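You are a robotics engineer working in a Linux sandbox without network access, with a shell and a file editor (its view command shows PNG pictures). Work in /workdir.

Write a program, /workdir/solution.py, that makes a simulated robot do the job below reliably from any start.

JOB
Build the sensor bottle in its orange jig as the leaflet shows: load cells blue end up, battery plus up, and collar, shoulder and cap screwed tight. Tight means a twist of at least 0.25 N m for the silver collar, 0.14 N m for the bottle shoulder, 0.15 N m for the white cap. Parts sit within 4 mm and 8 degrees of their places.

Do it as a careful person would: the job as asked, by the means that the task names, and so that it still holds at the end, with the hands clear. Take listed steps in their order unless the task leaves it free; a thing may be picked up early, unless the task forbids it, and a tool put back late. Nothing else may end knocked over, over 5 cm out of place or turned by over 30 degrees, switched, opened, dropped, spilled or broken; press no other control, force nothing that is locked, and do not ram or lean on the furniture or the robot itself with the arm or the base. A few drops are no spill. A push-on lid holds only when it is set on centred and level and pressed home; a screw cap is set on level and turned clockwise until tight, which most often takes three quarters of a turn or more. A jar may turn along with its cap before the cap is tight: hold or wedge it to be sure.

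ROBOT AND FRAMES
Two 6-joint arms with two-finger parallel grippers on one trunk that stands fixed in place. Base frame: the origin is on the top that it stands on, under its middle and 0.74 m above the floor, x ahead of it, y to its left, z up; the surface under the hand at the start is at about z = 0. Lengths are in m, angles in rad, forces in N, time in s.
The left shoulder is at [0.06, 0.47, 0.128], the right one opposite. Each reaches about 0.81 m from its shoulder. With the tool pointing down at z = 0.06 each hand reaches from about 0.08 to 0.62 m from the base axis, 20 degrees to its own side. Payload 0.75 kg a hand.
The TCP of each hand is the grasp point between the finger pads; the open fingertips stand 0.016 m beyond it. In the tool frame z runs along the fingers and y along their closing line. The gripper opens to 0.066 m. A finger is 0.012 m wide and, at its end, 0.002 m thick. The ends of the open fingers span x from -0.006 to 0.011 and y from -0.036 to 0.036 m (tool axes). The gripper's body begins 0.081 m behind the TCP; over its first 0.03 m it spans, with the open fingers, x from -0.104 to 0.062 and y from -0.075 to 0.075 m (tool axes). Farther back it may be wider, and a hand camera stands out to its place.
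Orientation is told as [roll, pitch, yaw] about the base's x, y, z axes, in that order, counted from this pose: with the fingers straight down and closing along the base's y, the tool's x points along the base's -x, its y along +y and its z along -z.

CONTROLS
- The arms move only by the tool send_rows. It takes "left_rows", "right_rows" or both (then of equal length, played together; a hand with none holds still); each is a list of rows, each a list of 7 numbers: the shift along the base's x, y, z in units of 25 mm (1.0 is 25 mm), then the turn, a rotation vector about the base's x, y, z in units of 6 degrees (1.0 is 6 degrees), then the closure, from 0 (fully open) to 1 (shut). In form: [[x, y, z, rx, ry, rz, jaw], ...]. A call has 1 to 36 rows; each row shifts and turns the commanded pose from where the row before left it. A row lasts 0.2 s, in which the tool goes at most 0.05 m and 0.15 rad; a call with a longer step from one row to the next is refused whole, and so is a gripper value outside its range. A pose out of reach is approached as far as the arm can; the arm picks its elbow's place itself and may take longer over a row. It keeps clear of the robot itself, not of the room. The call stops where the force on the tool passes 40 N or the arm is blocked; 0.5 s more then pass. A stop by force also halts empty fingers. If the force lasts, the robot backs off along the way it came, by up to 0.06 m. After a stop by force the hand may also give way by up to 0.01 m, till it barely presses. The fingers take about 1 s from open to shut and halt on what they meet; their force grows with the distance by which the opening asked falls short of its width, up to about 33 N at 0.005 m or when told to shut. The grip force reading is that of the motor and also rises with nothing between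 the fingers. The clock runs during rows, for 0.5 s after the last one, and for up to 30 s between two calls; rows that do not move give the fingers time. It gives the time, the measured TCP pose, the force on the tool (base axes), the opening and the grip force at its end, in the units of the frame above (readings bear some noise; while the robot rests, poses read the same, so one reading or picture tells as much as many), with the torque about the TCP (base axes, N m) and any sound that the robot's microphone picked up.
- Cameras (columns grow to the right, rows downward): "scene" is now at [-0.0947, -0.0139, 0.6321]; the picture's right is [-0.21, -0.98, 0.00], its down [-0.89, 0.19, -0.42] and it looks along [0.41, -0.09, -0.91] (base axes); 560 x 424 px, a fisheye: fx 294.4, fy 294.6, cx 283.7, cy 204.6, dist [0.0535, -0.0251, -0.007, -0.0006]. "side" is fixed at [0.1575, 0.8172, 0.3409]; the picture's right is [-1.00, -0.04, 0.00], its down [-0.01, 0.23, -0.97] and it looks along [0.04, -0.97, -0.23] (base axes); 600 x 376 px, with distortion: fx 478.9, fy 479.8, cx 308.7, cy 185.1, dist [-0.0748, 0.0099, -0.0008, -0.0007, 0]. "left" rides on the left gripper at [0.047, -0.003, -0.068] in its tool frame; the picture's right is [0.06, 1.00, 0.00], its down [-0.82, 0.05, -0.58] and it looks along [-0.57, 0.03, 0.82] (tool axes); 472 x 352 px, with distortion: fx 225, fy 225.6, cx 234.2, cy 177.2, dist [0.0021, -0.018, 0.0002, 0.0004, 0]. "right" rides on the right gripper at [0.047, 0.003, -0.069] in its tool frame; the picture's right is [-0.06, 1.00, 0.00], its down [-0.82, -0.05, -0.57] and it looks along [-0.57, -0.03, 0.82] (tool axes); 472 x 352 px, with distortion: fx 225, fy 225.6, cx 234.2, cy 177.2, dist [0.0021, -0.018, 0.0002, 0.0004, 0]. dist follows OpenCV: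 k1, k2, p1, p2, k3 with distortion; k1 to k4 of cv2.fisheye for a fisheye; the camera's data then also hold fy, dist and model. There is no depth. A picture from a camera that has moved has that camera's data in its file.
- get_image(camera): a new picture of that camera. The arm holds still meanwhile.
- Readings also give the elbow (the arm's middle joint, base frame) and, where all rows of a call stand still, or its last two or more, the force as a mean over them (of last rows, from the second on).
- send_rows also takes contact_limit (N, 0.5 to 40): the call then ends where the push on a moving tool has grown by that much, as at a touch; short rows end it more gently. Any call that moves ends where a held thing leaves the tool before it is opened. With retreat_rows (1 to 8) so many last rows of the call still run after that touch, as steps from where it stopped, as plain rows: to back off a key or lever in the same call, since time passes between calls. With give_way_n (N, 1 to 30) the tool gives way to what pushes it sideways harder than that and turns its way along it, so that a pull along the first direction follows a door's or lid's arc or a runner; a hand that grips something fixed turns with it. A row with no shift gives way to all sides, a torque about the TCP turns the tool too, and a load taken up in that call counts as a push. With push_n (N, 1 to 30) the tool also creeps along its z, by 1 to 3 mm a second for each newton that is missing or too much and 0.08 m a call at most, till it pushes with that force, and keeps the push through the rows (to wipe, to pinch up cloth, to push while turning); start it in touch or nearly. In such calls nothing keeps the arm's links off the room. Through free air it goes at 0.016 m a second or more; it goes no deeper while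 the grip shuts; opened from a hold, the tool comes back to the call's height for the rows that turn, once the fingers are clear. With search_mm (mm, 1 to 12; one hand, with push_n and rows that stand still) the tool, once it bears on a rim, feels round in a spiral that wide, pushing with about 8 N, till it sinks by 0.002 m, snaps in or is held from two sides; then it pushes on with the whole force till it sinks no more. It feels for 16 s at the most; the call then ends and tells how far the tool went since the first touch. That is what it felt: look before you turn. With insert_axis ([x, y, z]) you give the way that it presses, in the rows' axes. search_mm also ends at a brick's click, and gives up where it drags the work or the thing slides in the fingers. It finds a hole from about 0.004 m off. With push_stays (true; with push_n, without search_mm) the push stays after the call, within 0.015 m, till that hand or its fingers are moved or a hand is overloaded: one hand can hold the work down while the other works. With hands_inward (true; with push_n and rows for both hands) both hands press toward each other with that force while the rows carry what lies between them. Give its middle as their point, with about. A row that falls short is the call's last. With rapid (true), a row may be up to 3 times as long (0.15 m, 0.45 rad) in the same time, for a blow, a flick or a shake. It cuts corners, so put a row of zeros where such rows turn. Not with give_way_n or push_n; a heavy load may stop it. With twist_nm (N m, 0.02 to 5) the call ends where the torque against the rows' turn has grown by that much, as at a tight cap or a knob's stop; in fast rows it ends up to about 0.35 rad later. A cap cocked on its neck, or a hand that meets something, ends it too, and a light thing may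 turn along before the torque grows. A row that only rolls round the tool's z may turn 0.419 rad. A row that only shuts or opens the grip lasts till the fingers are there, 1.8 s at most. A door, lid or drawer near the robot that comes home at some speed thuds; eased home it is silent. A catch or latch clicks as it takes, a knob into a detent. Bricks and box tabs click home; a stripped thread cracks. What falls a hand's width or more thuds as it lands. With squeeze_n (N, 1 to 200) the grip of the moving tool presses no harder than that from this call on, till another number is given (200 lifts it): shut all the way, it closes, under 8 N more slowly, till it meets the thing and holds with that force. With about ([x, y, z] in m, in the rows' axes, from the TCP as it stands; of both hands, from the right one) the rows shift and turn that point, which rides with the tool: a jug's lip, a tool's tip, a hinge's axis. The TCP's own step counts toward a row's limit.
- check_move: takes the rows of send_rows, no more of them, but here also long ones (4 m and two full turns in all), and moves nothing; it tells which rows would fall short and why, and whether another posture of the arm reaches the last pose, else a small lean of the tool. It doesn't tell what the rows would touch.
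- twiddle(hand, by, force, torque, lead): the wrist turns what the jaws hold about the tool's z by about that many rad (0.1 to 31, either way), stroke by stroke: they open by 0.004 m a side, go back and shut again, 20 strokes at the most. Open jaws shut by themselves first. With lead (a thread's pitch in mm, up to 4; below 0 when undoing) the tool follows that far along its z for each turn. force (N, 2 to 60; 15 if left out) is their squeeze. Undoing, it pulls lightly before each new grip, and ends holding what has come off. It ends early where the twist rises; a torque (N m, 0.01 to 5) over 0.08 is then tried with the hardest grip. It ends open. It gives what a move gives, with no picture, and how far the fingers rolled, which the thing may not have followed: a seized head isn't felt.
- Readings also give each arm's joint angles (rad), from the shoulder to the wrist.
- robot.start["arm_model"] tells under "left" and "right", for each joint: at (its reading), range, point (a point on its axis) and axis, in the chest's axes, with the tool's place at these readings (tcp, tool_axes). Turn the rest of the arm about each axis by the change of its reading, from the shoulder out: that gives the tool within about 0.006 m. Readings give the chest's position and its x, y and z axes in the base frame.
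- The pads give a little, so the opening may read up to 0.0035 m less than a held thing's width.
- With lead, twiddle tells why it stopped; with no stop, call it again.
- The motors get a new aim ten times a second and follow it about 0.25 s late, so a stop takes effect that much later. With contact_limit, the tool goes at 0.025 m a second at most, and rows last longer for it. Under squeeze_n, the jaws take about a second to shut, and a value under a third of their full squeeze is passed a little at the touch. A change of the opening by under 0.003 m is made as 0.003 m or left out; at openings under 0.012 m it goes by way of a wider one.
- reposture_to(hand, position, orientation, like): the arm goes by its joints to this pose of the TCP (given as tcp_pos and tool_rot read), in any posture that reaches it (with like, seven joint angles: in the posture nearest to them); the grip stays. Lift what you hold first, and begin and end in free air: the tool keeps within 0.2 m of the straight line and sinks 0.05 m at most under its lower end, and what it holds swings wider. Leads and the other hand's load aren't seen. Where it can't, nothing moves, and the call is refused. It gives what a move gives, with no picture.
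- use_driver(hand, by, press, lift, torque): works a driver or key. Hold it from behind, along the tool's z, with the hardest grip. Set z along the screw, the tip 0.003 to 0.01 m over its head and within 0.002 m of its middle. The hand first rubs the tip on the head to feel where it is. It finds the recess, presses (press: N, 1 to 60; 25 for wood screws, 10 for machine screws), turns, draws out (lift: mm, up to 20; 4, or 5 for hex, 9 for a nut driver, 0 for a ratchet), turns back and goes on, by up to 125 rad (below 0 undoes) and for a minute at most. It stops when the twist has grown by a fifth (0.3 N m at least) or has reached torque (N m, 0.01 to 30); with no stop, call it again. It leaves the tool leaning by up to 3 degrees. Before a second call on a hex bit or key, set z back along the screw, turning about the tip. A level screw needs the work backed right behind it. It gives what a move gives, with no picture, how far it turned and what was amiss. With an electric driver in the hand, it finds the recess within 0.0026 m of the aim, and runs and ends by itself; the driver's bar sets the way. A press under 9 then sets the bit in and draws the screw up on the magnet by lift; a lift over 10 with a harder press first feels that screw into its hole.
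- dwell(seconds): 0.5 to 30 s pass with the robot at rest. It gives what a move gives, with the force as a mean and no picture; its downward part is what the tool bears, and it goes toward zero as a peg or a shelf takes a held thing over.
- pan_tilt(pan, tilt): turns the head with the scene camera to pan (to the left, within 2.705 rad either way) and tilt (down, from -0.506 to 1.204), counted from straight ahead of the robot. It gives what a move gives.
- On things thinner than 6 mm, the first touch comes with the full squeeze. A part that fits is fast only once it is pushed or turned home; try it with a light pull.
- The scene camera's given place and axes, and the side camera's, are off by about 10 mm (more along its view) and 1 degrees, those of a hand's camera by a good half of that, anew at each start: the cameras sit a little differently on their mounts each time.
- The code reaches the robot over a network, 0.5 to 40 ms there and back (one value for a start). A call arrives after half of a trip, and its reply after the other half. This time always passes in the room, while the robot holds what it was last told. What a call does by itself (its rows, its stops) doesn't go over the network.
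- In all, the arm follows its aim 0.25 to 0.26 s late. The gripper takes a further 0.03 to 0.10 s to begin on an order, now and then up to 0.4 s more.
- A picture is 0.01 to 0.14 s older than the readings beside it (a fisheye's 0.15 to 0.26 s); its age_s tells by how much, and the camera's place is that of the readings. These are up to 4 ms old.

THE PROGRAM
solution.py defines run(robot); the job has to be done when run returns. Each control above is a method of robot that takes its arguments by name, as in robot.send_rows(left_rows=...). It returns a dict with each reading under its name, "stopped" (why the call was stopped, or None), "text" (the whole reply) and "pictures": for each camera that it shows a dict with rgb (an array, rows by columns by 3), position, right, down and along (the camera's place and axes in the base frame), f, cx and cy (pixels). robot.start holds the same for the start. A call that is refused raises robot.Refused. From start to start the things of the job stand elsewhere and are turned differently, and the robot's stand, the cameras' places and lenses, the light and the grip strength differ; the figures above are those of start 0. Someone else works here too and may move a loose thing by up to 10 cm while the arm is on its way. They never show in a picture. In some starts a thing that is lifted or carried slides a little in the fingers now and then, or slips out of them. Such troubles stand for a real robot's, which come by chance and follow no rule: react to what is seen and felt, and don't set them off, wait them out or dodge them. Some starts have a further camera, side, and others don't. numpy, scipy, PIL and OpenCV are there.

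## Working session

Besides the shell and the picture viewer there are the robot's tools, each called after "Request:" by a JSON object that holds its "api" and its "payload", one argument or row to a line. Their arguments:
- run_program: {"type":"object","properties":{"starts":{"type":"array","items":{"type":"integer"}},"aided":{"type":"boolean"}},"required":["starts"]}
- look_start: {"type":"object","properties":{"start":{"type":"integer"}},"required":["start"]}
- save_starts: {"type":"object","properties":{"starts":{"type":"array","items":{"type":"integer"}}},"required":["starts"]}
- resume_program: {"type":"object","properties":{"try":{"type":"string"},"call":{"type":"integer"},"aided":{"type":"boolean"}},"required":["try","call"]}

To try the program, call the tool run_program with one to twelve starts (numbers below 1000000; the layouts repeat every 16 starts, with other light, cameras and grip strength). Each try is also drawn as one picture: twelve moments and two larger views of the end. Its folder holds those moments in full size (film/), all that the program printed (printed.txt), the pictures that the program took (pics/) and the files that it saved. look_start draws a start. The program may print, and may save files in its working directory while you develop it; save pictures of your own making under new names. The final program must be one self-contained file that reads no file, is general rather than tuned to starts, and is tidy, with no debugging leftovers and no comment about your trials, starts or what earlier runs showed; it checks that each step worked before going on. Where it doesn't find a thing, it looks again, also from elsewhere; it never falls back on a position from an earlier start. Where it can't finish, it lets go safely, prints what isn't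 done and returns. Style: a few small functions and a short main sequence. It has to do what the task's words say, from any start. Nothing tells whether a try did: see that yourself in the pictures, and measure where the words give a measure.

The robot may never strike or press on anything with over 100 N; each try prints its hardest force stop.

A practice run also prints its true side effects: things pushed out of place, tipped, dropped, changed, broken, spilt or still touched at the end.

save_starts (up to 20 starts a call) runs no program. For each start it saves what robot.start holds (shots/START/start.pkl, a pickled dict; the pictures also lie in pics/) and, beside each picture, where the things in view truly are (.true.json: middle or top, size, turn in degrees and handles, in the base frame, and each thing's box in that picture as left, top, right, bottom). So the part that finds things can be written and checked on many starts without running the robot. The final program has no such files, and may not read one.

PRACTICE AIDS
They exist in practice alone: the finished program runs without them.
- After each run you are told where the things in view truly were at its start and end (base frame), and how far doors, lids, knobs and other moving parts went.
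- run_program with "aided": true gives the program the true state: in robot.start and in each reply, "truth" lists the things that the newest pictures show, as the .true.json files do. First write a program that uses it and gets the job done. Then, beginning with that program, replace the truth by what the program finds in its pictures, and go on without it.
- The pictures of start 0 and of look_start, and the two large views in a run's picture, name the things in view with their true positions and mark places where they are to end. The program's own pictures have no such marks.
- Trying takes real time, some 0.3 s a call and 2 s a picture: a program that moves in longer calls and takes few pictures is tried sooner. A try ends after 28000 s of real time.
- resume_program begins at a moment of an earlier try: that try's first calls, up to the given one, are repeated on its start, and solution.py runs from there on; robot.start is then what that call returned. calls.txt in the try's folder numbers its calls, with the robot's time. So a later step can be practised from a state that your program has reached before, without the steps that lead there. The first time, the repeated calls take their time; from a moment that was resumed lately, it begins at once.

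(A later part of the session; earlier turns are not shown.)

```bash
cd /workdir; cat dev/tools.py dev/lib0.py dev/fit_jig.py dev/fit_parts.py dev/fit_rest.py dev/fit_round.py
```

```text
import pickle,sys,os,json
for f in ('a_base','b_vis','c_shapes','d_calib'): exec(open(f'/workdir/dev/{f}.py').read())
np.set_printoptions(precision=2,suppress=True,linewidth=170)
def cov(t,r): return np.diag(np.r_[np.ones(3)*t*MM,np.ones(3)*r*DEG]**2)
def draw(view,bodies,sc=2,box=None):
    im=np.clip(255*(np.clip(view.rgb,0,255)/255)**0.8,0,255).astype(np.uint8)[...,::-1]
    x0,y0,x1,y1=box or (0,0,im.shape[1],im.shape[0])
    im=cv2.resize(im[y0:y1,x0:x1],None,fx=sc,fy=sc,interpolation=cv2.INTER_CUBIC)
    for k,(b,e) in enumerate(zip(bodies,outline(view,bodies))):
        if e is None or not len(e[0]): continue
        for u in view.project(apply(b.T,e[0])):
            u=(u-[x0,y0]+.5)*sc-.5
            cv2.circle(im,(int(round(u[0])),int(round(u[1]))),1 if sc>2 else 0,[(0,255,255),(255,0,255),(255,255,0),(0,0,255)][k%4],-1)
    return im
def sheet(ims,cols,out='/tmp/m.png'):
    H=max(i.shape[0] for i in ims);W=max(i.shape[1] for i in ims)
    M=np.zeros((-(-len(ims)//cols)*H,cols*W,3),np.uint8)
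    for k,i in enumerate(ims): M[k//cols*H:k//cols*H+i.shape[0],k%cols*W:k%cols*W+i.shape[1]]=i
    cv2.imwrite(out,M)
def loadpic(path):
    p=json.load(open(path[:-4]+'.json')); p['rgb']=cv2.imread(path)[...,::-1].copy(); return p
def shape_slopes(view,body,edges,meshes,eps):
    """d(normal offset)/d(param) for each sample"""
    pts,along,sides=edges; m=body.mesh
    V=m.corners.reshape(-1,3)
    from scipy.spatial import cKDTree
    idx=cKDTree(V).query(m.edges.reshape(-1,3))[1].reshape(-1,2)
    A,B=m.edges[:,0],m.edges[:,1]; L=B-A
    t=np.clip((pts@L.T-np.sum(A*L,1))/np.sum(L*L,1),0,1)
    d2=np.sum(pts**2,1)[:,None]-2*pts@A.T+np.sum(A*A,1)-2*t*(pts@L.T-np.sum(A*L,1))+t*t*np.sum(L*L,1)
    e=d2.argmin(1); t=t[np.arange(len(e)),e][:,None]
    seen,px,n=edge_normals(view,body.T,pts,along)
    out=[]
    for m2 in meshes:
        D=m2.corners.reshape(-1,3)-V
        d=D[idx[e,0]]*(1-t)+D[idx[e,1]]*t
        out.append(np.sum((view.project(apply(body.T,pts+d))-px)*n,1)/eps)
    return np.array(out).T
def bundle(items,build,P,free,iters=4,reach=2.0,psig=3.0):
    """items: list of (view,bodies); bodies[0] uses the parametric mesh (build(P) or build(P,item_key))"""
    for it in range(iters):
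        cache={}
        H=np.eye(len(free))/psig**2; g=np.zeros(len(free)); res=[]
        for item in items:
            view,bodies=item[:2]; key=item[2:]
            if key not in cache: cache[key]=(Mesh(build(P,*key)),[Mesh(build({**P,k:P[k]+0.05},*key)) for k in free])
            mesh,ms=cache[key]
            b=bodies[0]; b.mesh=mesh
            e=outline(view,bodies)[0]
            if len(e[0])<12: continue
            for w in (reach+1,reach,reach): refine(view,b,e,w)
            seen,px,n=edge_normals(view,b.T,e[0],e[1])
            f,w=nearest_edges(view,px,n,e[2],reach)
            w=w*np.clip(1-(f/reach)**2,0,1)**2
            Jp=pose_slopes(view,b.T,seen,px,n); Js=shape_slopes(view,b,e,ms,0.05)
            S=np.linalg.inv(b.cov)
            A=np.linalg.inv(Jp.T*w@Jp+S); B=Js.T*w@Jp
            H+=Js.T*w@Js-B@A@B.T; g+=Js.T@(w*f)-B@A@(Jp.T@(w*f)+S@gap(b.T,b.prior))
            res.append(np.sqrt(np.sum(w*f*f)/w.sum()))
        d=np.linalg.solve(H,g); sd=np.sqrt(np.diag(np.linalg.inv(H)))
        for k,x in zip(free,d): P[k]+=x
        print('rms %.3f'%np.mean(res),' '.join('%s=%.2f'%(k,P[k]) for k in free),flush=True)
    print('sd',' '.join('%s=%.2f'%(k,s) for k,s in zip(free,sd)))
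    return P
import numpy as np, cv2, json, time
from scipy.spatial.transform import Rotation as Rot
R0=np.diag([-1.,1.,-1.])
def rpy2R(r): return Rot.from_euler('xyz',r).as_matrix()@R0
def R2rpy(R): return Rot.from_matrix(R@R0.T).as_euler('xyz')
class Bot:
    def __init__(s,robot):
        s.r=robot; s.last=robot.start; s.jaw={'left':0.,'right':0.}
    def pose(s,h):
        return np.array(s.last[h+'_tcp_pos']), rpy2R(s.last[h+'_tool_rot'])
    def rows(s,h,dp,dr,jaw=None,step=0.03,astep=0.12,still=0,**kw):
        if jaw is not None: s.jaw[h]=jaw
        dp=np.array(dp,float); dr=np.array(dr,float)
        n=max(1,int(np.ceil(max(np.linalg.norm(dp)/step,np.linalg.norm(dr)/astep))))
        row=list(dp/n/0.025)+list(np.degrees(dr)/n/6)+[s.jaw[h]]
        rows=[row]*n+[[0]*6+[s.jaw[h]]]*still
        while rows:
            s.last=s.r.send_rows(**{h+'_rows':rows[:36]},**kw); rows=rows[36:]
            if s.last['stopped']: print('STOP',s.last['stopped']); break
        return s.last
    def go(s,h,p,rpy,**kw):
        p0,Rm=s.pose(h)
        R=rpy2R(rpy) if np.ndim(rpy)==1 else rpy
        return s.rows(h,np.array(p)-p0,Rot.from_matrix(R@Rm.T).as_rotvec(),**kw)
    def pic(s,c):
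        r=s.r.get_image(camera=c); return r
CAM={'left':(np.array([0.047,-0.003,-0.068]),np.array([-0.57,0.03,0.82])),'right':(np.array([0.047,0.003,-0.069]),np.array([-0.57,-0.03,0.82]))}
def look(b,h,target,dist,rpy,up=0.3,pic=True,**kw):
    """put target at distance dist along a ray 'up' rad above the image centre"""
    R=rpy2R(rpy); c,a=CAM[h]
    ang=np.arctan2(-a[0],a[2])-up
    d=np.array([-np.sin(ang),0,np.cos(ang)])
    p=np.array(target)-R@(c+d*dist)
    r=b.go(h,p,rpy,**kw)
    print('look',h,np.round(p,3),r[h+'_tcp_pos'],r[h+'_tool_rot'])
    if pic: return b.pic(h)
exec(open('/workdir/dev/tools.py').read())
start,D=pickle.load(open('runs/006_start0/data.pkl','rb'))
def fingers(w):
    def sec(z,xa,xb,yi,yo): return [(xa,w/2+yi,z),(xb,w/2+yi,z),(xb,w/2+yo,z),(xa,w/2+yo,z)]
    f=loft(sec(-26,-16,18,1.5,20),sec(16,-2.5,9.5,-1,2),'finger')+block(0,w/2+19,62,34,-55,-24,'finger')
    return Mesh(f+[([(x,-y,z) for x,y,z in face[::-1]],m) for face,m in f])
def jig(P):
    F=block(0,0,P['a'],P['b'],0,P['h'],'orange')
    F+=lathe([(0,P['z0']),(31,P['z0']),(31,P['z1']),(0,P['z1'])],'green')
    F+=lathe([(P['ro'],P['z1']),(P['ro'],126),(P['ri'],126),(P['ri'],100),(0,100)],['metal','metal','hole','hole'])
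    for k in range(4):
        F+=placed([(rectangle(P['cr'],0,P['z1']+.02,P['ct'],P['cw']),'hole'),(rectangle(P['pr'],0,P['z1']+.02,P['pt'],P['pw']),'hole')],pose(turn=Z*k*np.pi/2))
    return F
if __name__=='__main__':
    P=dict(a=100,b=100,h=6,z0=16,z1=40,ro=11,ri=8,cr=17,ct=9.5,cw=13.3,pr=26,pt=4.3,pw=17.5)
    S=pose([0.255,-0.02,0])
    M={'right':pose([-3.4e-3,-4.1e-3,6.5e-3]),'left':pose([9.8e-3,1e-3,-0.8e-3])}
    items=[];R=[]
    mesh=Mesh(jig(P)); fm=fingers(66)
    for tag,h,r,p in D:
        if tag!='jig': continue
        v=View(p); Tt=tool_pose(r,h); mount=inv(Tt)@v.T; mount[:3,3]+=M[h][:3,3]
        b=Body(mesh,inv(Tt@mount)@S,cov(10,5)); o=Body(fm,inv(mount))
        fit(v,[b,o],reach=30); fit(v,[b,o],reach=10)
        items.append((v,[b,o])); R.append((h,r,p))
    print(np.array([i[1][0].match for i in items]))
    bundle(items,jig,P,list(P),iters=3,reach=4)
    for v,B in items: fit(v,B,reach=6)
    bundle(items,jig,P,list(P),iters=3,reach=1.5)
    print(np.array([i[1][0].match for i in items]))
    pickle.dump([(h,r,View(p).T,i[1][0].T,i[1][0].info,i[1][0].match) for (h,r,p),i in zip(R,items)],open('/tmp/poses.pkl','wb'))
    sheet([draw(i[0],i[1],3,(120,0,360,220)) for i in (items[0],items[2],items[30],items[35])],2)
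exec(open('/workdir/dev/fit_jig.py').read().split("if __name__")[0])
V={}
for k,d in pickle.load(open('/tmp/views.pkl','rb')).items():
    v=View.__new__(View); v.__dict__=d; V[k]=v
fm=fingers(66); S=pose([0.255,-0.02,0])
jm=Mesh(jig(dict(a=100.3,b=100.3,h=5,z0=17.5,z1=42,ro=10.5,ri=7.4,cr=16.65,ct=8.8,cw=12.8,pr=25.4,pt=4.3,pw=16.9)))
def pad(P):
    a=np.radians(np.linspace(-P['ang'],P['ang'],13)); F=[]
    def pt(r,t,z): return (r*np.cos(t)-25.4,r*np.sin(t),z)
    z0,z1=P['pz0'],90
    for t0,t1 in zip(a,a[1:]):
        lo=[pt(P['pri'],t0,z0),pt(P['pro'],t0,z0),pt(P['pro'],t1,z0),pt(P['pri'],t1,z0)]
        up=[(x,y,z1) for x,y,z in lo]
        f=loft(lo,up,'black'); F+=[f[1],f[3],f[4],f[5]]+([f[0]] if t0==a[0] else [])+([f[2]] if t1==a[-1] else [])
    return F+block(P['sx'],0,P['st'],P['sw'],0,90.05,'white')
def cell(P): return block(0,0,P['bt'],P['bw'],0,P['cz'],'metal')+block(0,0,P['tt'],P['tw'],P['cz'],64,'blue')
def rack(P):
    F=block(P['rx'],P['ry'],P['rl'],P['rw'],0,P['rh'],'white')
    for k in range(4):
        y=132.5+55*k
        F+=block(-30,y,P['s1l'],P['s1w'],P['rh'],P['sh'],'white')+block(P['px'],y,P['s2l'],P['s2w'],P['rh'],P['sh'],'white')
        F+=placed(cell(P),pose([-30,y,6]))
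        F+=placed(pad(P),pose([P['px']+P['pdx'],y,6],Y*P['tilt']*DEG)@pose(turn=Z*np.pi))
    return F
def run(build,P,T,keys,free=None,sig=(0.7,0.3),occl=(),reach=6,show=None,sc=3,half=(90,75),at=(0,0,0)):
    items=[]; mesh=Mesh(build(P))
    for k in keys:
        v=V[k]; b=Body(mesh,inv(v.T)@T,spread(*sig))
        B=[b,Body(fm,inv(v.mount))]+[Body(m,inv(v.T)@t) for m,t in occl]
        items.append((v,B))
    free=free or list(P)
    import io,contextlib
    with contextlib.redirect_stdout(io.StringIO()):
        if reach>3: bundle(items,build,P,free,iters=3,reach=reach)
        bundle(items,build,P,free,iters=3,reach=3)
        bundle(items,build,P,free,iters=2,reach=1.5)
    bundle(items,build,P,free,iters=1,reach=1.5)
    print(np.array([i[1][0].match for i in items]))
    out=[]
    for i in (show or range(len(items))):
        v,B=items[i]; c=v.project(apply(B[0].T,np.array(at)*MM)).astype(int)
        out.append(draw(v,B,sc,(max(0,c[0]-half[0]),max(0,c[1]-half[1]),min(472,c[0]+half[0]),min(352,c[1]+half[1]))))
    return out
if __name__=='__main__':
    P=dict(rx=-3,ry=215,rl=100,rw=220,rh=5,s1l=16,s1w=20,s2l=14,s2w=24,sh=18,px=26,pdx=0,tilt=-3,ang=40,pz0=12,pri=27,pro=31,sx=0,st=3.5,sw=16,bt=8,bw=12,cz=54,tt=8,tw=12)
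    keys=[k for k in V if k>='006/155']+['004/064','004/067','004/069','004/071','004/074','004/079','004/084']
    sheet(run(rack,P,S,keys,reach=8,show=[0,13,16,17],sc=3,half=(160,110),at=(0,215,40)),2)
exec(open('/workdir/dev/fit_jig.py').read().split("if __name__")[0])
import glob
S=pose([0.255,-0.02,0])
JP=dict(a=100.3,b=100.3,h=5,z0=17.5,z1=42,ro=10.5,ri=7.4,cr=16.65,ct=8.8,cw=12.8,pr=25.4,pt=4.3,pw=16.9)
jm=Mesh(jig(JP))
def cam_cov(body,Tc):
    A=lever_arm(-body.T[:3,3]); C=A@np.linalg.inv(body.info+np.linalg.inv(spread(30,15)))@A.T
    return both(Tc[:3,:3])@C@both(Tc[:3,:3]).T
L=pickle.load(open('/tmp/poses.pkl','rb'))
CAL={}
for h,off in (('right',[-2.6,-3.7,4.5]),('left',[10,1.6,-2.5])):
    ch=Chain(start,h); cal=None
    for hh,r,Tc,Tb,info,m in L:
        if hh!=h: continue
        Tt=tool_pose(r,h); q=ch.inverse(Tt,np.array(r[h+'_joint angles'])[ch.used])
        if cal is None: told=inv(Tt)@Tc; cal=Calibration(ch,moved(told,np.r_[np.array(off)*MM,0,0,0])); cal.nominal=told
        b=Body(None,Tb); b.info=info; C=S@inv(Tb)
        p=pose([0,0,.15]); e=gap(cal.doubt(q)[0]@p,C@p)
        if __name__=='__main__': print(h,e[:3]*1000,e[3:]/DEG)
        cal.learn(q,C,cam_cov(b,C)*4)
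    CAL[h]=cal
    if __name__=='__main__': print(cal.errors.reshape(5,6)*1000)
def calibrated(path):
    h='left' if 'left' in path else 'right'; cal=CAL[h]
    v=View(loadpic(path)); Tt=v.T@inv(cal.nominal)
    yaw=rotvec(Tt[:3,:3]@TOOL_DOWN)[2]; sg=1 if h=='right' else -1
    az=abs(np.arctan2(Tt[1,3]-cal.chain.shoulder[1],Tt[0,3]-0.06))
    q=cal.chain.inverse(Tt,np.array([az,0.2,1.3,0,1.5,az-sg*yaw]))
    v.T=cal.doubt(q)[0]; v.mount=cal.mount
    return v
if __name__=='__main__':
    V={}
    for f in sorted(glob.glob('runs/00[46]_start0/pics/*t.png')):
        if '000_' in f: continue
        V[f[5:8]+'/'+f.split('/')[-1][:3]]=calibrated(f)
    pickle.dump({k:v.__dict__ for k,v in V.items()},open('/tmp/views.pkl','wb'))
    print(list(V))
exec(open("/workdir/dev/fit_parts.py").read().rsplit("if __name__",1)[0])
def vis(T,dmax=0.2):
    out=[]
    for k,v in V.items():
        p=apply(inv(v.T),T[:3,3]+[0,0,0.005])
        if 0.05<p[2] and norm(p)<dmax and v.inside(v.project(p),20) and v.project(p)[1]<200: out.append(k)
    return out
O=[(jm,S)]
ims=[]
def go(name,build,P,T,dmax,show=None,**kw):
    keys=[k for k in vis(T,dmax) if not(name=='ring' and (k>'004/052'))]; print(name,keys)
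    d=[norm(V[k].T[:3,3]-T[:3,3]) for k in keys]
    o=run(build,P,T,keys,occl=O,show=list(np.argsort(d)[:2]),half=(65,55),sc=3.5,**kw); ims.extend(o)
go('collar',lambda P:lathe([(0,0),(P['rf'],0),(P['rf'],P['hf']),(P['rk'],P['hf']),(P['rk'],P['hk']),(P['rb'],P['hk']),(P['rb'],29),(P['ri'],29),(P['ri'],P['hi']),(0,P['hi'])],'metal'),dict(rf=30,hf=3,rk=24.5,hk=22,rb=25,ri=22.5,hi=25),pose([0.147,0.007,0]),0.24,reach=4,at=(0,0,14))
go('board',lambda P:lathe([(0,0),(P['rf'],0),(P['rf'],P['hf']),(P['ro'],P['hf']),(P['ro'],13),(P['ri'],13),(P['ri'],P['hi']),(0,P['hi'])],'purple'),dict(rf=22,hf=2,ro=15.5,ri=12.7,hi=2),pose([0.304,-0.31,0]),0.26,reach=4,at=(0,0,6))
go('battery',lambda P:lathe([(0,0),(P['r'],0),(P['r'],P['h']),(P['ri'],P['h']),(0,P['h'])],['yellow']*3+['metal']),dict(r=12,h=20.5,ri=9.5),pose([0.205,-0.256,0]),0.3,reach=4,at=(0,0,10))
go('ring',lambda P:lathe([(P['ri'],0),(P['r'],0),(P['r'],P['h']),(P['ri'],P['h']),(P['ri'],0)],'teal'),dict(r=21,h=9,ri=14),pose([0.118,-0.112,0]),0.26,reach=4)
go('cap',lambda P:lathe([(0,0),(P['r'],0),(P['r'],P['h']),(0,P['h'])],'white'),dict(r=16.5,h=17),pose([0.192,-0.125,0]),0.22,reach=4,at=(0,0,8))
go('weight',lambda P:lathe([(0,6),(P['r'],6),(P['r'],P['h']),(0,P['h'])],'brass')+block(0,0,P['a'],P['a'],0,P['ph'],'white')+lathe([(P['sr'],5),(P['sr'],P['sh']),(P['si'],P['sh']),(P['si'],5)],'white'),dict(r=7,h=117,a=42,ph=5,sr=11,si=8,sh=27),pose([0.32,-0.125,0]),0.27,reach=5,at=(0,0,40))
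def sh(P): return lathe([(0,25),(P['ri'],25),(P['ri'],0),(P['r'],0),(P['r'],P['h1']),(P['r2'],P['h2']),(P['rn'],P['h2']),(P['rn'],79),(0,79)],'green')
P=dict(ri=28,r=31,h1=28,r2=17,h2=62,rn=12.5)
ax=np.array([np.cos(66*DEG+np.pi/2),np.sin(66*DEG+np.pi/2),0])
best=None
for az in range(0,360,10):
    T=pose([0.362,-0.014,0.025],pose(turn=Z*az*DEG)[:3,:3]@pose(turn=Y*109*DEG)[:3,:3])@pose([0,0,-0.0395])
    v=V['004/009']; b=Body(Mesh(sh(P)),inv(v.T)@T,spread(2,5)); fit(v,[b,Body(fm,inv(v.mount))],reach=0)
    if best is None or b.match>best[0]: best=(b.match,v.T@b.T,az)
print(best)
go('shoulder',sh,P,best[1],0.25,reach=5,sig=(1.5,2),at=(0,0,40))
sheet(ims,4)
```

View /workdir/start0/pics/000_scene.png

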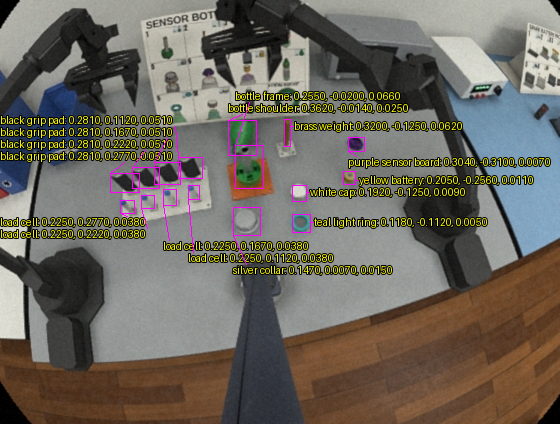

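View /workdir/start0/pics/000_side.png

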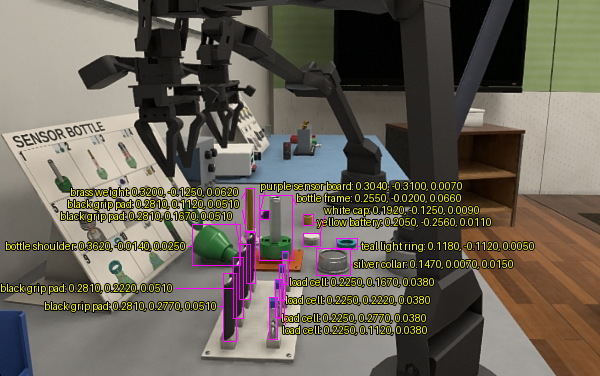

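```bash
cd /workdir; ls shots/0 shots/0/pics start0 start0/pics; cat shots/0/pics/000_scene.true.json | head -c 5000; echo; cat shots/0/pics/000_scene.json; python -c "
import pickle
s=pickle.load(open('shots/0/start.pkl','rb'))
for k,v in s.items():
    if k!='pictures': print(k, str(v)[:1500])
print({k:list(v) for k,v in s['pictures'].items()})
"
```

```text
shots/0:
pics
start.pkl

shots/0/pics:
000_left.json
000_left.png
000_left.true.json
000_right.json
000_right.png
000_right.true.json
000_scene.json
000_scene.png
000_scene.true.json
000_side.json
000_side.png
000_side.true.json

start0:
pics

start0/pics:
000_left.json
000_left.png
000_right.json
000_right.png
000_scene.json
000_scene.png
000_side.json
000_side.png
{"time_s": 0.0, "things": [{"name": "load cell", "centre": [0.225, 0.277, 0.038], "size": [0.008, 0.012, 0.064], "yaw": 0.0, "tilt": 0, "foot_top_z": [0.006, 0.07], "box": [120, 200, 134, 213]}, {"name": "black grip pad", "centre": [0.281, 0.277, 0.051], "size": [0.011, 0.04, 0.09], "yaw": 180.0, "tilt": 3, "foot_top_z": [0.006, 0.096], "box": [110, 173, 139, 192]}, {"name": "load cell", "centre": [0.225, 0.222, 0.038], "size": [0.008, 0.012, 0.064], "yaw": 0.0, "tilt": 0, "foot_top_z": [0.006, 0.07], "box": [141, 195, 154, 208]}, {"name": "black grip pad", "centre": [0.281, 0.222, 0.051], "size": [0.011, 0.04, 0.09], "yaw": 180.0, "tilt": 3, "foot_top_z": [0.006, 0.096], "box": [132, 167, 159, 188]}, {"name": "load cell", "centre": [0.225, 0.167, 0.038], "size": [0.008, 0.012, 0.064], "yaw": 0.0, "tilt": 0, "foot_top_z": [0.006, 0.07], "box": [163, 189, 176, 205]}, {"name": "black grip pad", "centre": [0.281, 0.167, 0.051], "size": [0.011, 0.04, 0.09], "yaw": 180.0, "tilt": 3, "foot_top_z": [0.006, 0.096], "box": [154, 162, 180, 184]}, {"name": "load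 cell", "centre": [0.225, 0.112, 0.038], "size": [0.008, 0.012, 0.064], "yaw": 0.0, "tilt": 0, "foot_top_z": [0.006, 0.07], "box": [188, 185, 199, 199]}, {"name": "black grip pad", "centre": [0.281, 0.112, 0.051], "size": [0.011, 0.04, 0.09], "yaw": 180.0, "tilt": 3, "foot_top_z": [0.006, 0.096], "box": [178, 157, 202, 178]}, {"name": "brass weight", "centre": [0.32, -0.125, 0.062], "size": [0.014, 0.014, 0.111], "yaw": -90.0, "tilt": 0, "foot_top_z": [0.006, 0.117], "box": [284, 119, 290, 146]}, {"name": "purple sensor board", "centre": [0.304, -0.31, 0.007], "size": [0.044, 0.044, 0.013], "yaw": -175.0, "tilt": 0, "foot_top_z": [0.0, 0.013], "box": [348, 137, 364, 151]}, {"name": "yellow battery", "centre": [0.205, -0.256, 0.011], "size": [0.024, 0.024, 0.021], "yaw": 74.0, "tilt": 0, "foot_top_z": [0.0, 0.021], "box": [343, 171, 355, 184]}, {"name": "teal light ring", "centre": [0.118, -0.112, 0.005], "size": [0.042, 0.042, 0.009], "yaw": 55.0, "tilt": 0, "foot_top_z": [0.0, 0.009], "box": [292, 214, 310, 232]}, {"name": "silver collar", "centre": [0.147, 0.007, 0.015], "size": [0.062, 0.06, 0.029], "yaw": 7.0, "tilt": 0, "foot_top_z": [0.0, 0.029], "box": [233, 207, 260, 235]}, {"name": "bottle shoulder", "centre": [0.362, -0.014, 0.025], "size": [0.062, 0.062, 0.079], "yaw": 66.0, "tilt": 109, "foot_top_z": [-0.018, 0.069], "box": [228, 120, 256, 155]}, {"name": "white cap", "centre": [0.192, -0.125, 0.009], "size": [0.034, 0.033, 0.017], "yaw": -129.0, "tilt": 0, "foot_top_z": [0.0, 0.017], "box": [292, 185, 306, 201]}, {"name": "bottle frame", "centre": [0.255, -0.02, 0.066], "size": [0.062, 0.062, 0.12], "yaw": -90.0, "tilt": 0, "foot_top_z": [0.006, 0.126], "box": [235, 145, 263, 188]}]}
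{"position": [-0.0947, -0.0139, 0.6321], "right": [-0.2097, -0.9778, 0.0], "down": [-0.8877, 0.1904, -0.4193], "along": [0.41, -0.0879, -0.9078], "f": 294.4, "cx": 283.7, "cy": 204.6, "fy": 294.6, "dist": [0.0535, -0.0251, -0.007, -0.0006], "model": "fisheye", "age_s": 0.171}stopped None
text clock: 0.0
left_tcp_pos: [0.3577, 0.2162, 0.2357]
left_tool_rot: [0.014, 0.014, -0.003]
left_force: [-0.7, 0.6, 0.1]
left_wrist_torque: [0.03, 0.05, 0.02]
left_gripper_width: 0.066
left_finger_force: 0.1
left_joint angles: [0.707, 0.12, 0.0, 1.395, -0.002, 1.646, 0.703]
left_elbow: [0.132, 0.408, 0.4187]
right_tcp_pos: [0.3486, -0.0508, 0.2335]
right_tool_rot: [-0.019, 0.014, 0.005]
right_force: [1.3, 1.9, 1.1]
right_wrist_torque: [-0.05, 0.03, 0.01]
right_gripper_width: 0.066
right_finger_force: 0.0
right_joint angles: [0.967, 0.674, 0.0, 0.527, 0.002, 1.963, 0.96]
right_elbow: [0.193, -0.2779, 0.325]
chest position: [-0.0, -0.0001, 0.1279]
chest axes: [[1.0, -0.0004, 0.0], [0.0004, 1.0, 0.0], [0.0, 0.0, 1.0]]
head pan, tilt: [-0.211, 1.138]
clock 0.0
left_tcp_pos [0.3577, 0.2162, 0.2357]
left_tool_rot [0.014, 0.014, -0.003]
left_force [-0.7, 0.6, 0.1]
left_wrist_torque [0.03, 0.05, 0.02]
left_gripper_width 0.066
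left_finger_force 0.1
left_joint angles [0.707, 0.12, 0.0, 1.395, -0.002, 1.646, 0.703]
left_elbow [0.132, 0.408, 0.4187]
right_tcp_pos [0.3486, -0.0508, 0.2335]
right_tool_rot [-0.019, 0.014, 0.005]
right_force [1.3, 1.9, 1.1]
right_wrist_torque [-0.05, 0.03, 0.01]
right_gripper_width 0.066
right_finger_force 0.0
right_joint angles [0.967, 0.674, 0.0, 0.527, 0.002, 1.963, 0.96]
right_elbow [0.193, -0.2779, 0.325]
chest position [-0.0, -0.0001, 0.1279]
chest axes [[1.0, -0.0004, 0.0], [0.0004, 1.0, 0.0], [0.0, 0.0, 1.0]]
head pan, tilt [-0.211, 1.138]
arm_model {'left': {'at': [0.70668, 0.12008, 0.0, 1.39504, -0.00105, 1.64585, 0.7025], 'range': [[-3.05433, 3.05433], [-1.81514, 1.22173], [0.0, 0.0], [0.03491, 3.10669], [-3.05433, 3.05433], [-1.8326, 2.19911], [-3.05433, 3.05433]], 'point': [[0.06, 0.47, -0.048], [0.06, 0.47, 0.0], [0.06, 0.47, 0.0], [0.1323, 0.4083, 0.2907], [0.2841, 0.2786, 0.3019], [0.3601, 0.2138, 0.3075], [0.3586, 0.2152, 0.2027]], 'axis': [[0.0, 0.0, -1.0], [0.6493, 0.7605, 0.0], [0.0, 0.0, 0.0], [0.6493, 0.7605, 0.0], [-0.7594, 0.6483, -0.0557], [0.6492, 0.7606, 0.0011], [0.014, -0.0133, 0.9998]], 'slides': [False, False, False, False, False, False, False], 'tcp': [0.3574, 0.2165, 0.1078], 'tool_axes': [[-0.9999, 0.0032, 0.0132], [0.0034, 0.9999, 0.0133], [-0.0132, 0.0133, -0.9998]]}, 'right': {'at': [0.96744, 0.6744, 0.0, 0.52779, 0.00157, 1.96315, 0.9608], 'range': [[-3.05433, 3.05433], [-1.81514, 1.22173], [0.0, 0.0], [0.03491, 3.10669], [-3.05433, 3.05433], [-1.8326, 2.19911], [-3.05433, 3.05433]], 'point': [[0.06, -0.47, -0.048], [0.06, -0.47, 0.0], [0.06, -0.47, 0.0], [0.1927, -0.2774, 0.1972], [0.2986, -0.1238, 0.2692], [0.3515, -0.047, 0.3053], [0.3499, -0.049, 0.2006]], 'axis': [[0.0, 0.0, 1.0], [-0.8234, 0.5674, 0.0], [0.0, 0.0, 0.0], [-0.8234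, 0.5674, 0.0], [0.5293, 0.7681, 0.3603], [-0.8238, 0.5669, 0.0015], [-0.0147, -0.0187, -0.9997]], 'slides': [False, False, False, False, False, False, False], 'tcp': [0.3486, -0.0507, 0.1056], 'tool_axes': [[-0.9999, -0.0064, 0.0141], [-0.0066, 0.9998, -0.0186]
{'scene': ['position', 'right', 'down', 'along', 'f', 'cx', 'cy', 'fy', 'dist', 'model', 'age_s', 'rgb'], 'right': ['position', 'right', 'down', 'along', 'f', 'cx', 'cy', 'fy', 'dist', 'model', 'age_s', 'rgb'], 'left': ['position', 'right', 'down', 'along', 'f', 'cx', 'cy', 'fy', 'dist', 'model', 'age_s', 'rgb'], 'side': ['position', 'right', 'down', 'along', 'f', 'cx', 'cy', 'fy', 'dist', 'model', 'age_s', 'rgb']}
```

```bash
cd /workdir; cat dev/mont.py dev/crop.py; ls runs/004_start0/pics | grep png | tr '\n' ' '; echo; ls runs/003_start0/pics | grep png | tr '\n' ' '; echo; cat runs/004_start0/calls.txt | head -30
```

```text
import sys,cv2,numpy as np
# usage: mont.py out cols scale rot files...
out,cols,sc,rot=sys.argv[1],int(sys.argv[2]),float(sys.argv[3]),int(sys.argv[4])
ims=[]
for f in sys.argv[5:]:
    im=cv2.imread(f)
    if rot: im=im[::-1,::-1].copy()
    im=cv2.resize(im,None,fx=sc,fy=sc,interpolation=cv2.INTER_CUBIC if sc>1 else cv2.INTER_AREA)
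    cv2.putText(im,f.split('/')[-1][:-4],(4,14),0,0.45,(0,255,255),1)
    ims.append(im)
H=max(i.shape[0] for i in ims);W=max(i.shape[1] for i in ims)
rows=-(-len(ims)//cols)
M=np.zeros((rows*H,cols*W,3),np.uint8)
for k,i in enumerate(ims): M[k//cols*H:k//cols*H+i.shape[0],k%cols*W:k%cols*W+i.shape[1]]=i
cv2.imwrite(out,M)
import sys,cv2,numpy as np
# crop.py out cols scale file:x0,y0,x1,y1 ...   (grid ticks in source pixel coords, no rotation)
out,cols,sc=sys.argv[1],int(sys.argv[2]),float(sys.argv[3])
ims=[]
for a in sys.argv[4:]:
    f,b=a.split(':'); x0,y0,x1,y1=map(int,b.split(','))
    im=cv2.imread(f)[y0:y1,x0:x1]
    im=(255*(im/255.)**0.7).astype(np.uint8)
    im=cv2.resize(im,None,fx=sc,fy=sc,interpolation=cv2.INTER_CUBIC)
    for x in range(-(-x0//20)*20,x1,20):
        X=int((x-x0+.5)*sc); cv2.line(im,(X,0),(X,6),(0,255,255)); cv2.putText(im,str(x),(X-10,17),0,0.35,(0,255,255),1)
    for y in range(-(-y0//20)*20,y1,20):
        Y=int((y-y0+.5)*sc); cv2.line(im,(0,Y),(6,Y),(0,255,255)); cv2.putText(im,str(y),(8,Y+4),0,0.35,(0,255,255),1)
    ims.append(im)
H=max(i.shape[0] for i in ims);W=max(i.shape[1] for i in ims)
rows=-(-len(ims)//cols)
M=np.zeros((rows*H,cols*W,3),np.uint8)
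for k,i in enumerate(ims): M[k//cols*H:k//cols*H+i.shape[0],k%cols*W:k%cols*W+i.shape[1]]=i
cv2.imwrite(out,M)
000_left.png 000_right.png 000_scene.png 000_side.png 004_right.png 007_right.png 009_right.png 011_right.png 015_right.png 017_right.png 019_right.png 023_right.png 025_right.png 030_right.png 033_right.png 037_right.png 040_right.png 044_right.png 047_right.png 051_right.png 054_right.png 057_right.png 059_right.png 064_left.png 067_left.png 069_left.png 071_left.png 074_left.png 079_left.png 084_left.png 
000_left.png 000_right.png 000_scene.png 000_side.png 005_scene.png 006_side.png 008_right.png 010_right.png 012_right.png 015_right.png 017_right.png 019_right.png 021_right.png 023_right.png 026_right.png 028_right.png 
1 1.6 s send_rows
2 2.9 s send_rows
3 4.5 s send_rows
4 4.5 s get_image
5 6.5 s send_rows
6 6.5 s get_image
7 8.4 s send_rows
8 8.5 s get_image
9 10.4 s send_rows
10 10.5 s get_image
11 12.4 s send_rows
12 13.8 s send_rows
13 13.8 s get_image
14 15.3 s send_rows
15 15.4 s get_image
16 16.8 s send_rows
17 16.9 s get_image
18 18.2 s send_rows
19 19.6 s send_rows
20 19.7 s get_image
21 21.2 s send_rows
22 21.3 s get_image
23 23.8 s send_rows
24 26.4 s send_rows
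25 27.7 s send_rows
26 27.8 s get_image
27 29.4 s send_rows
28 29.4 s get_image
29 30.6 s send_rows
30 32.1 s send_rows
```

```bash
cd /workdir; python dev/mont.py /tmp/m.png 4 0.85 0 $(for i in 0 1 2 3 4 5 6 7 8 9 10 11 12 13 14 15; do echo shots/$i/pics/000_scene.png; done)
```

```text
(no output)
```

View /tmp/m.png

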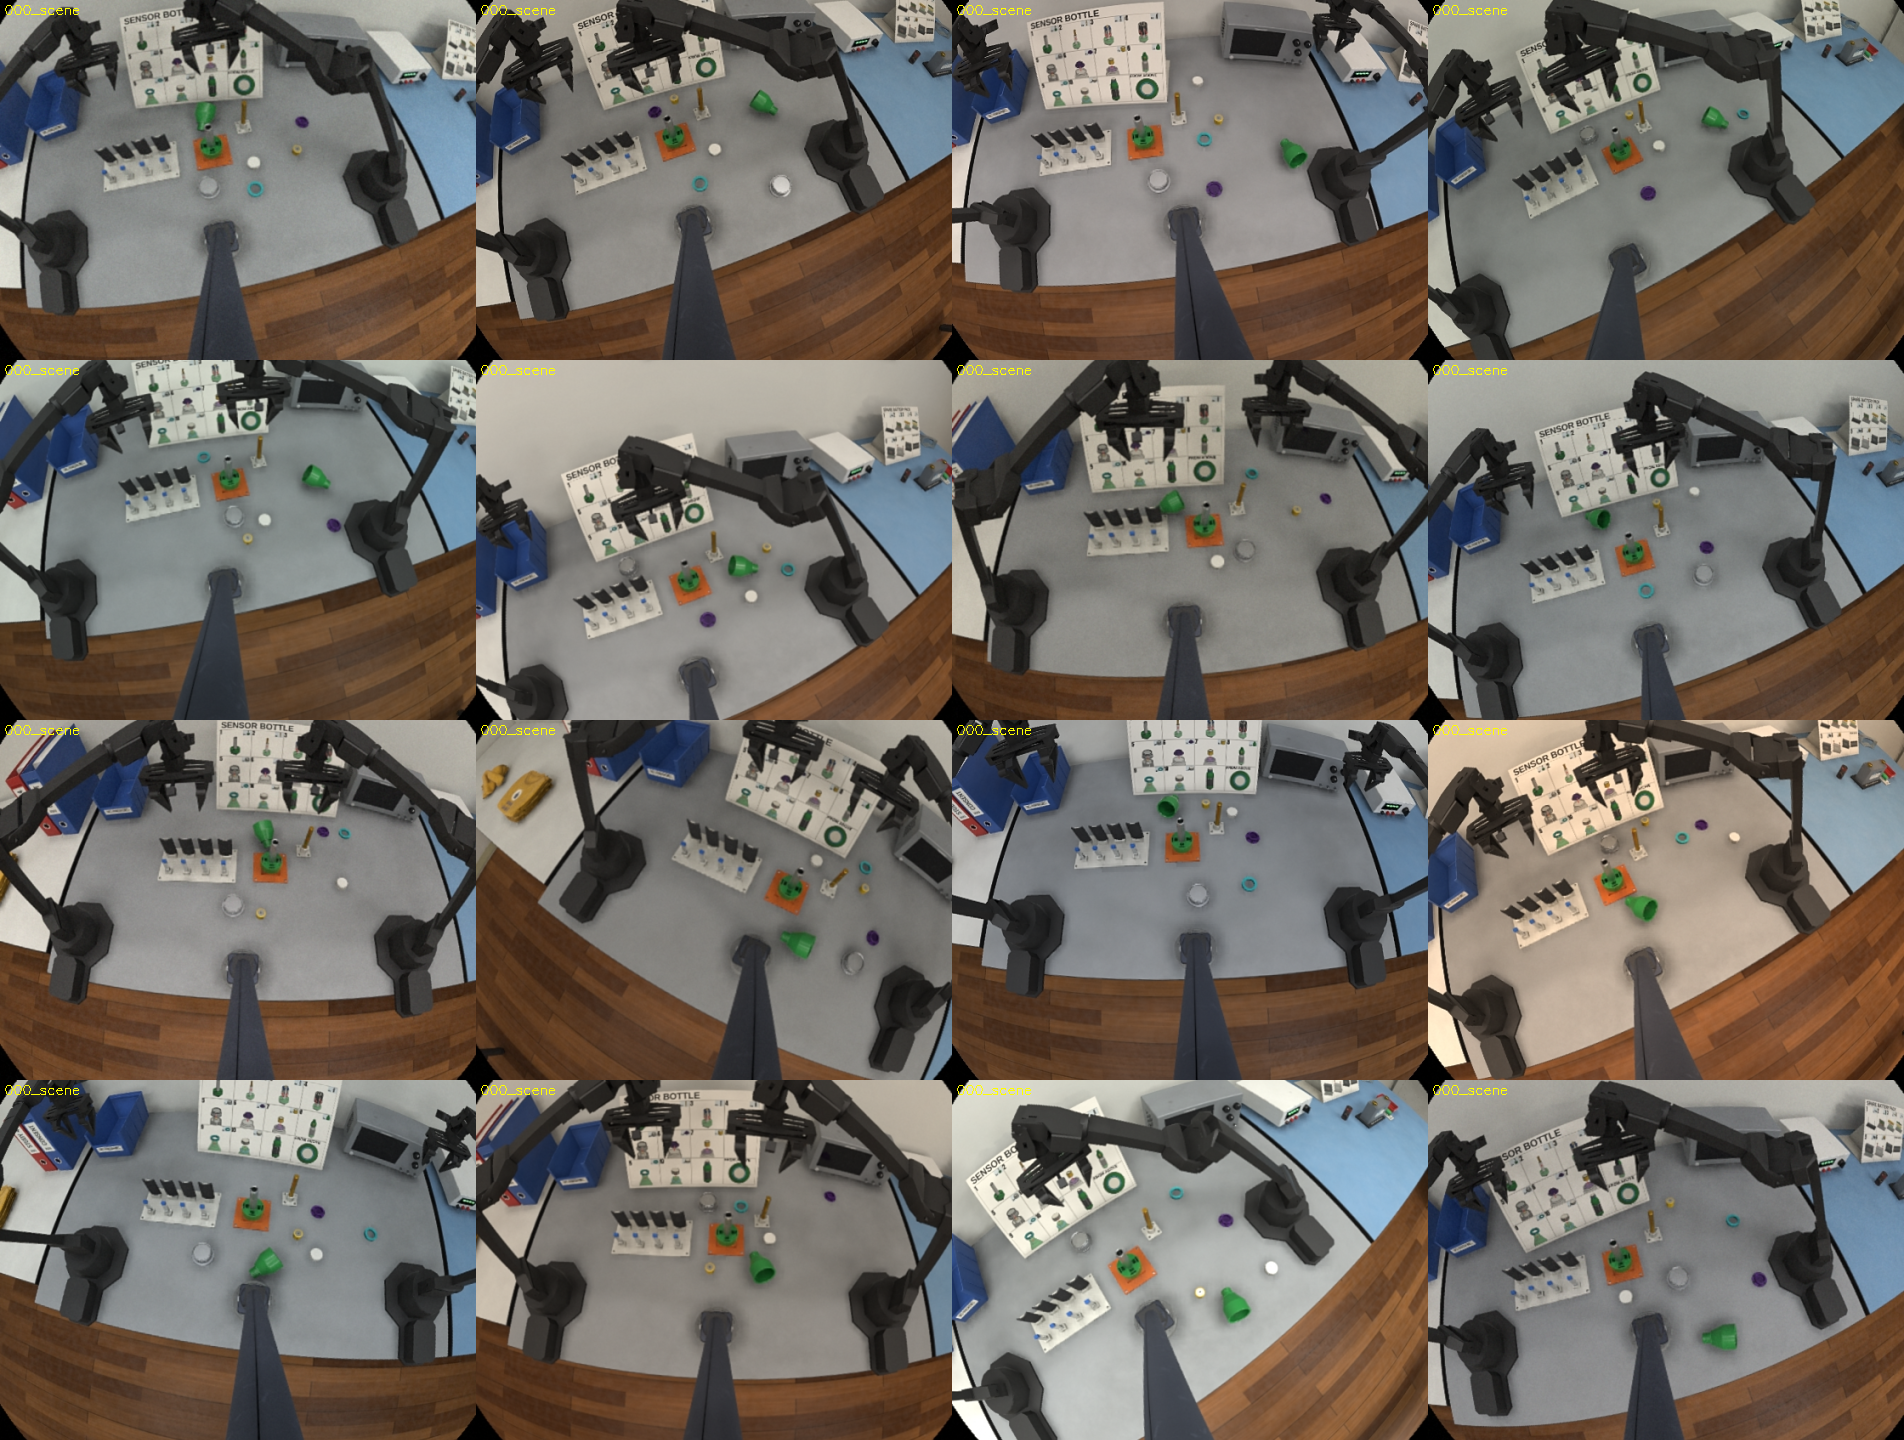

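```bash
cd /workdir; python dev/mont.py /tmp/m.png 3 1.2 1 runs/003_start0/pics/{008,012,017}_right.png runs/004_start0/pics/{007,015,023}_right.png
```

```text
(no output)
```

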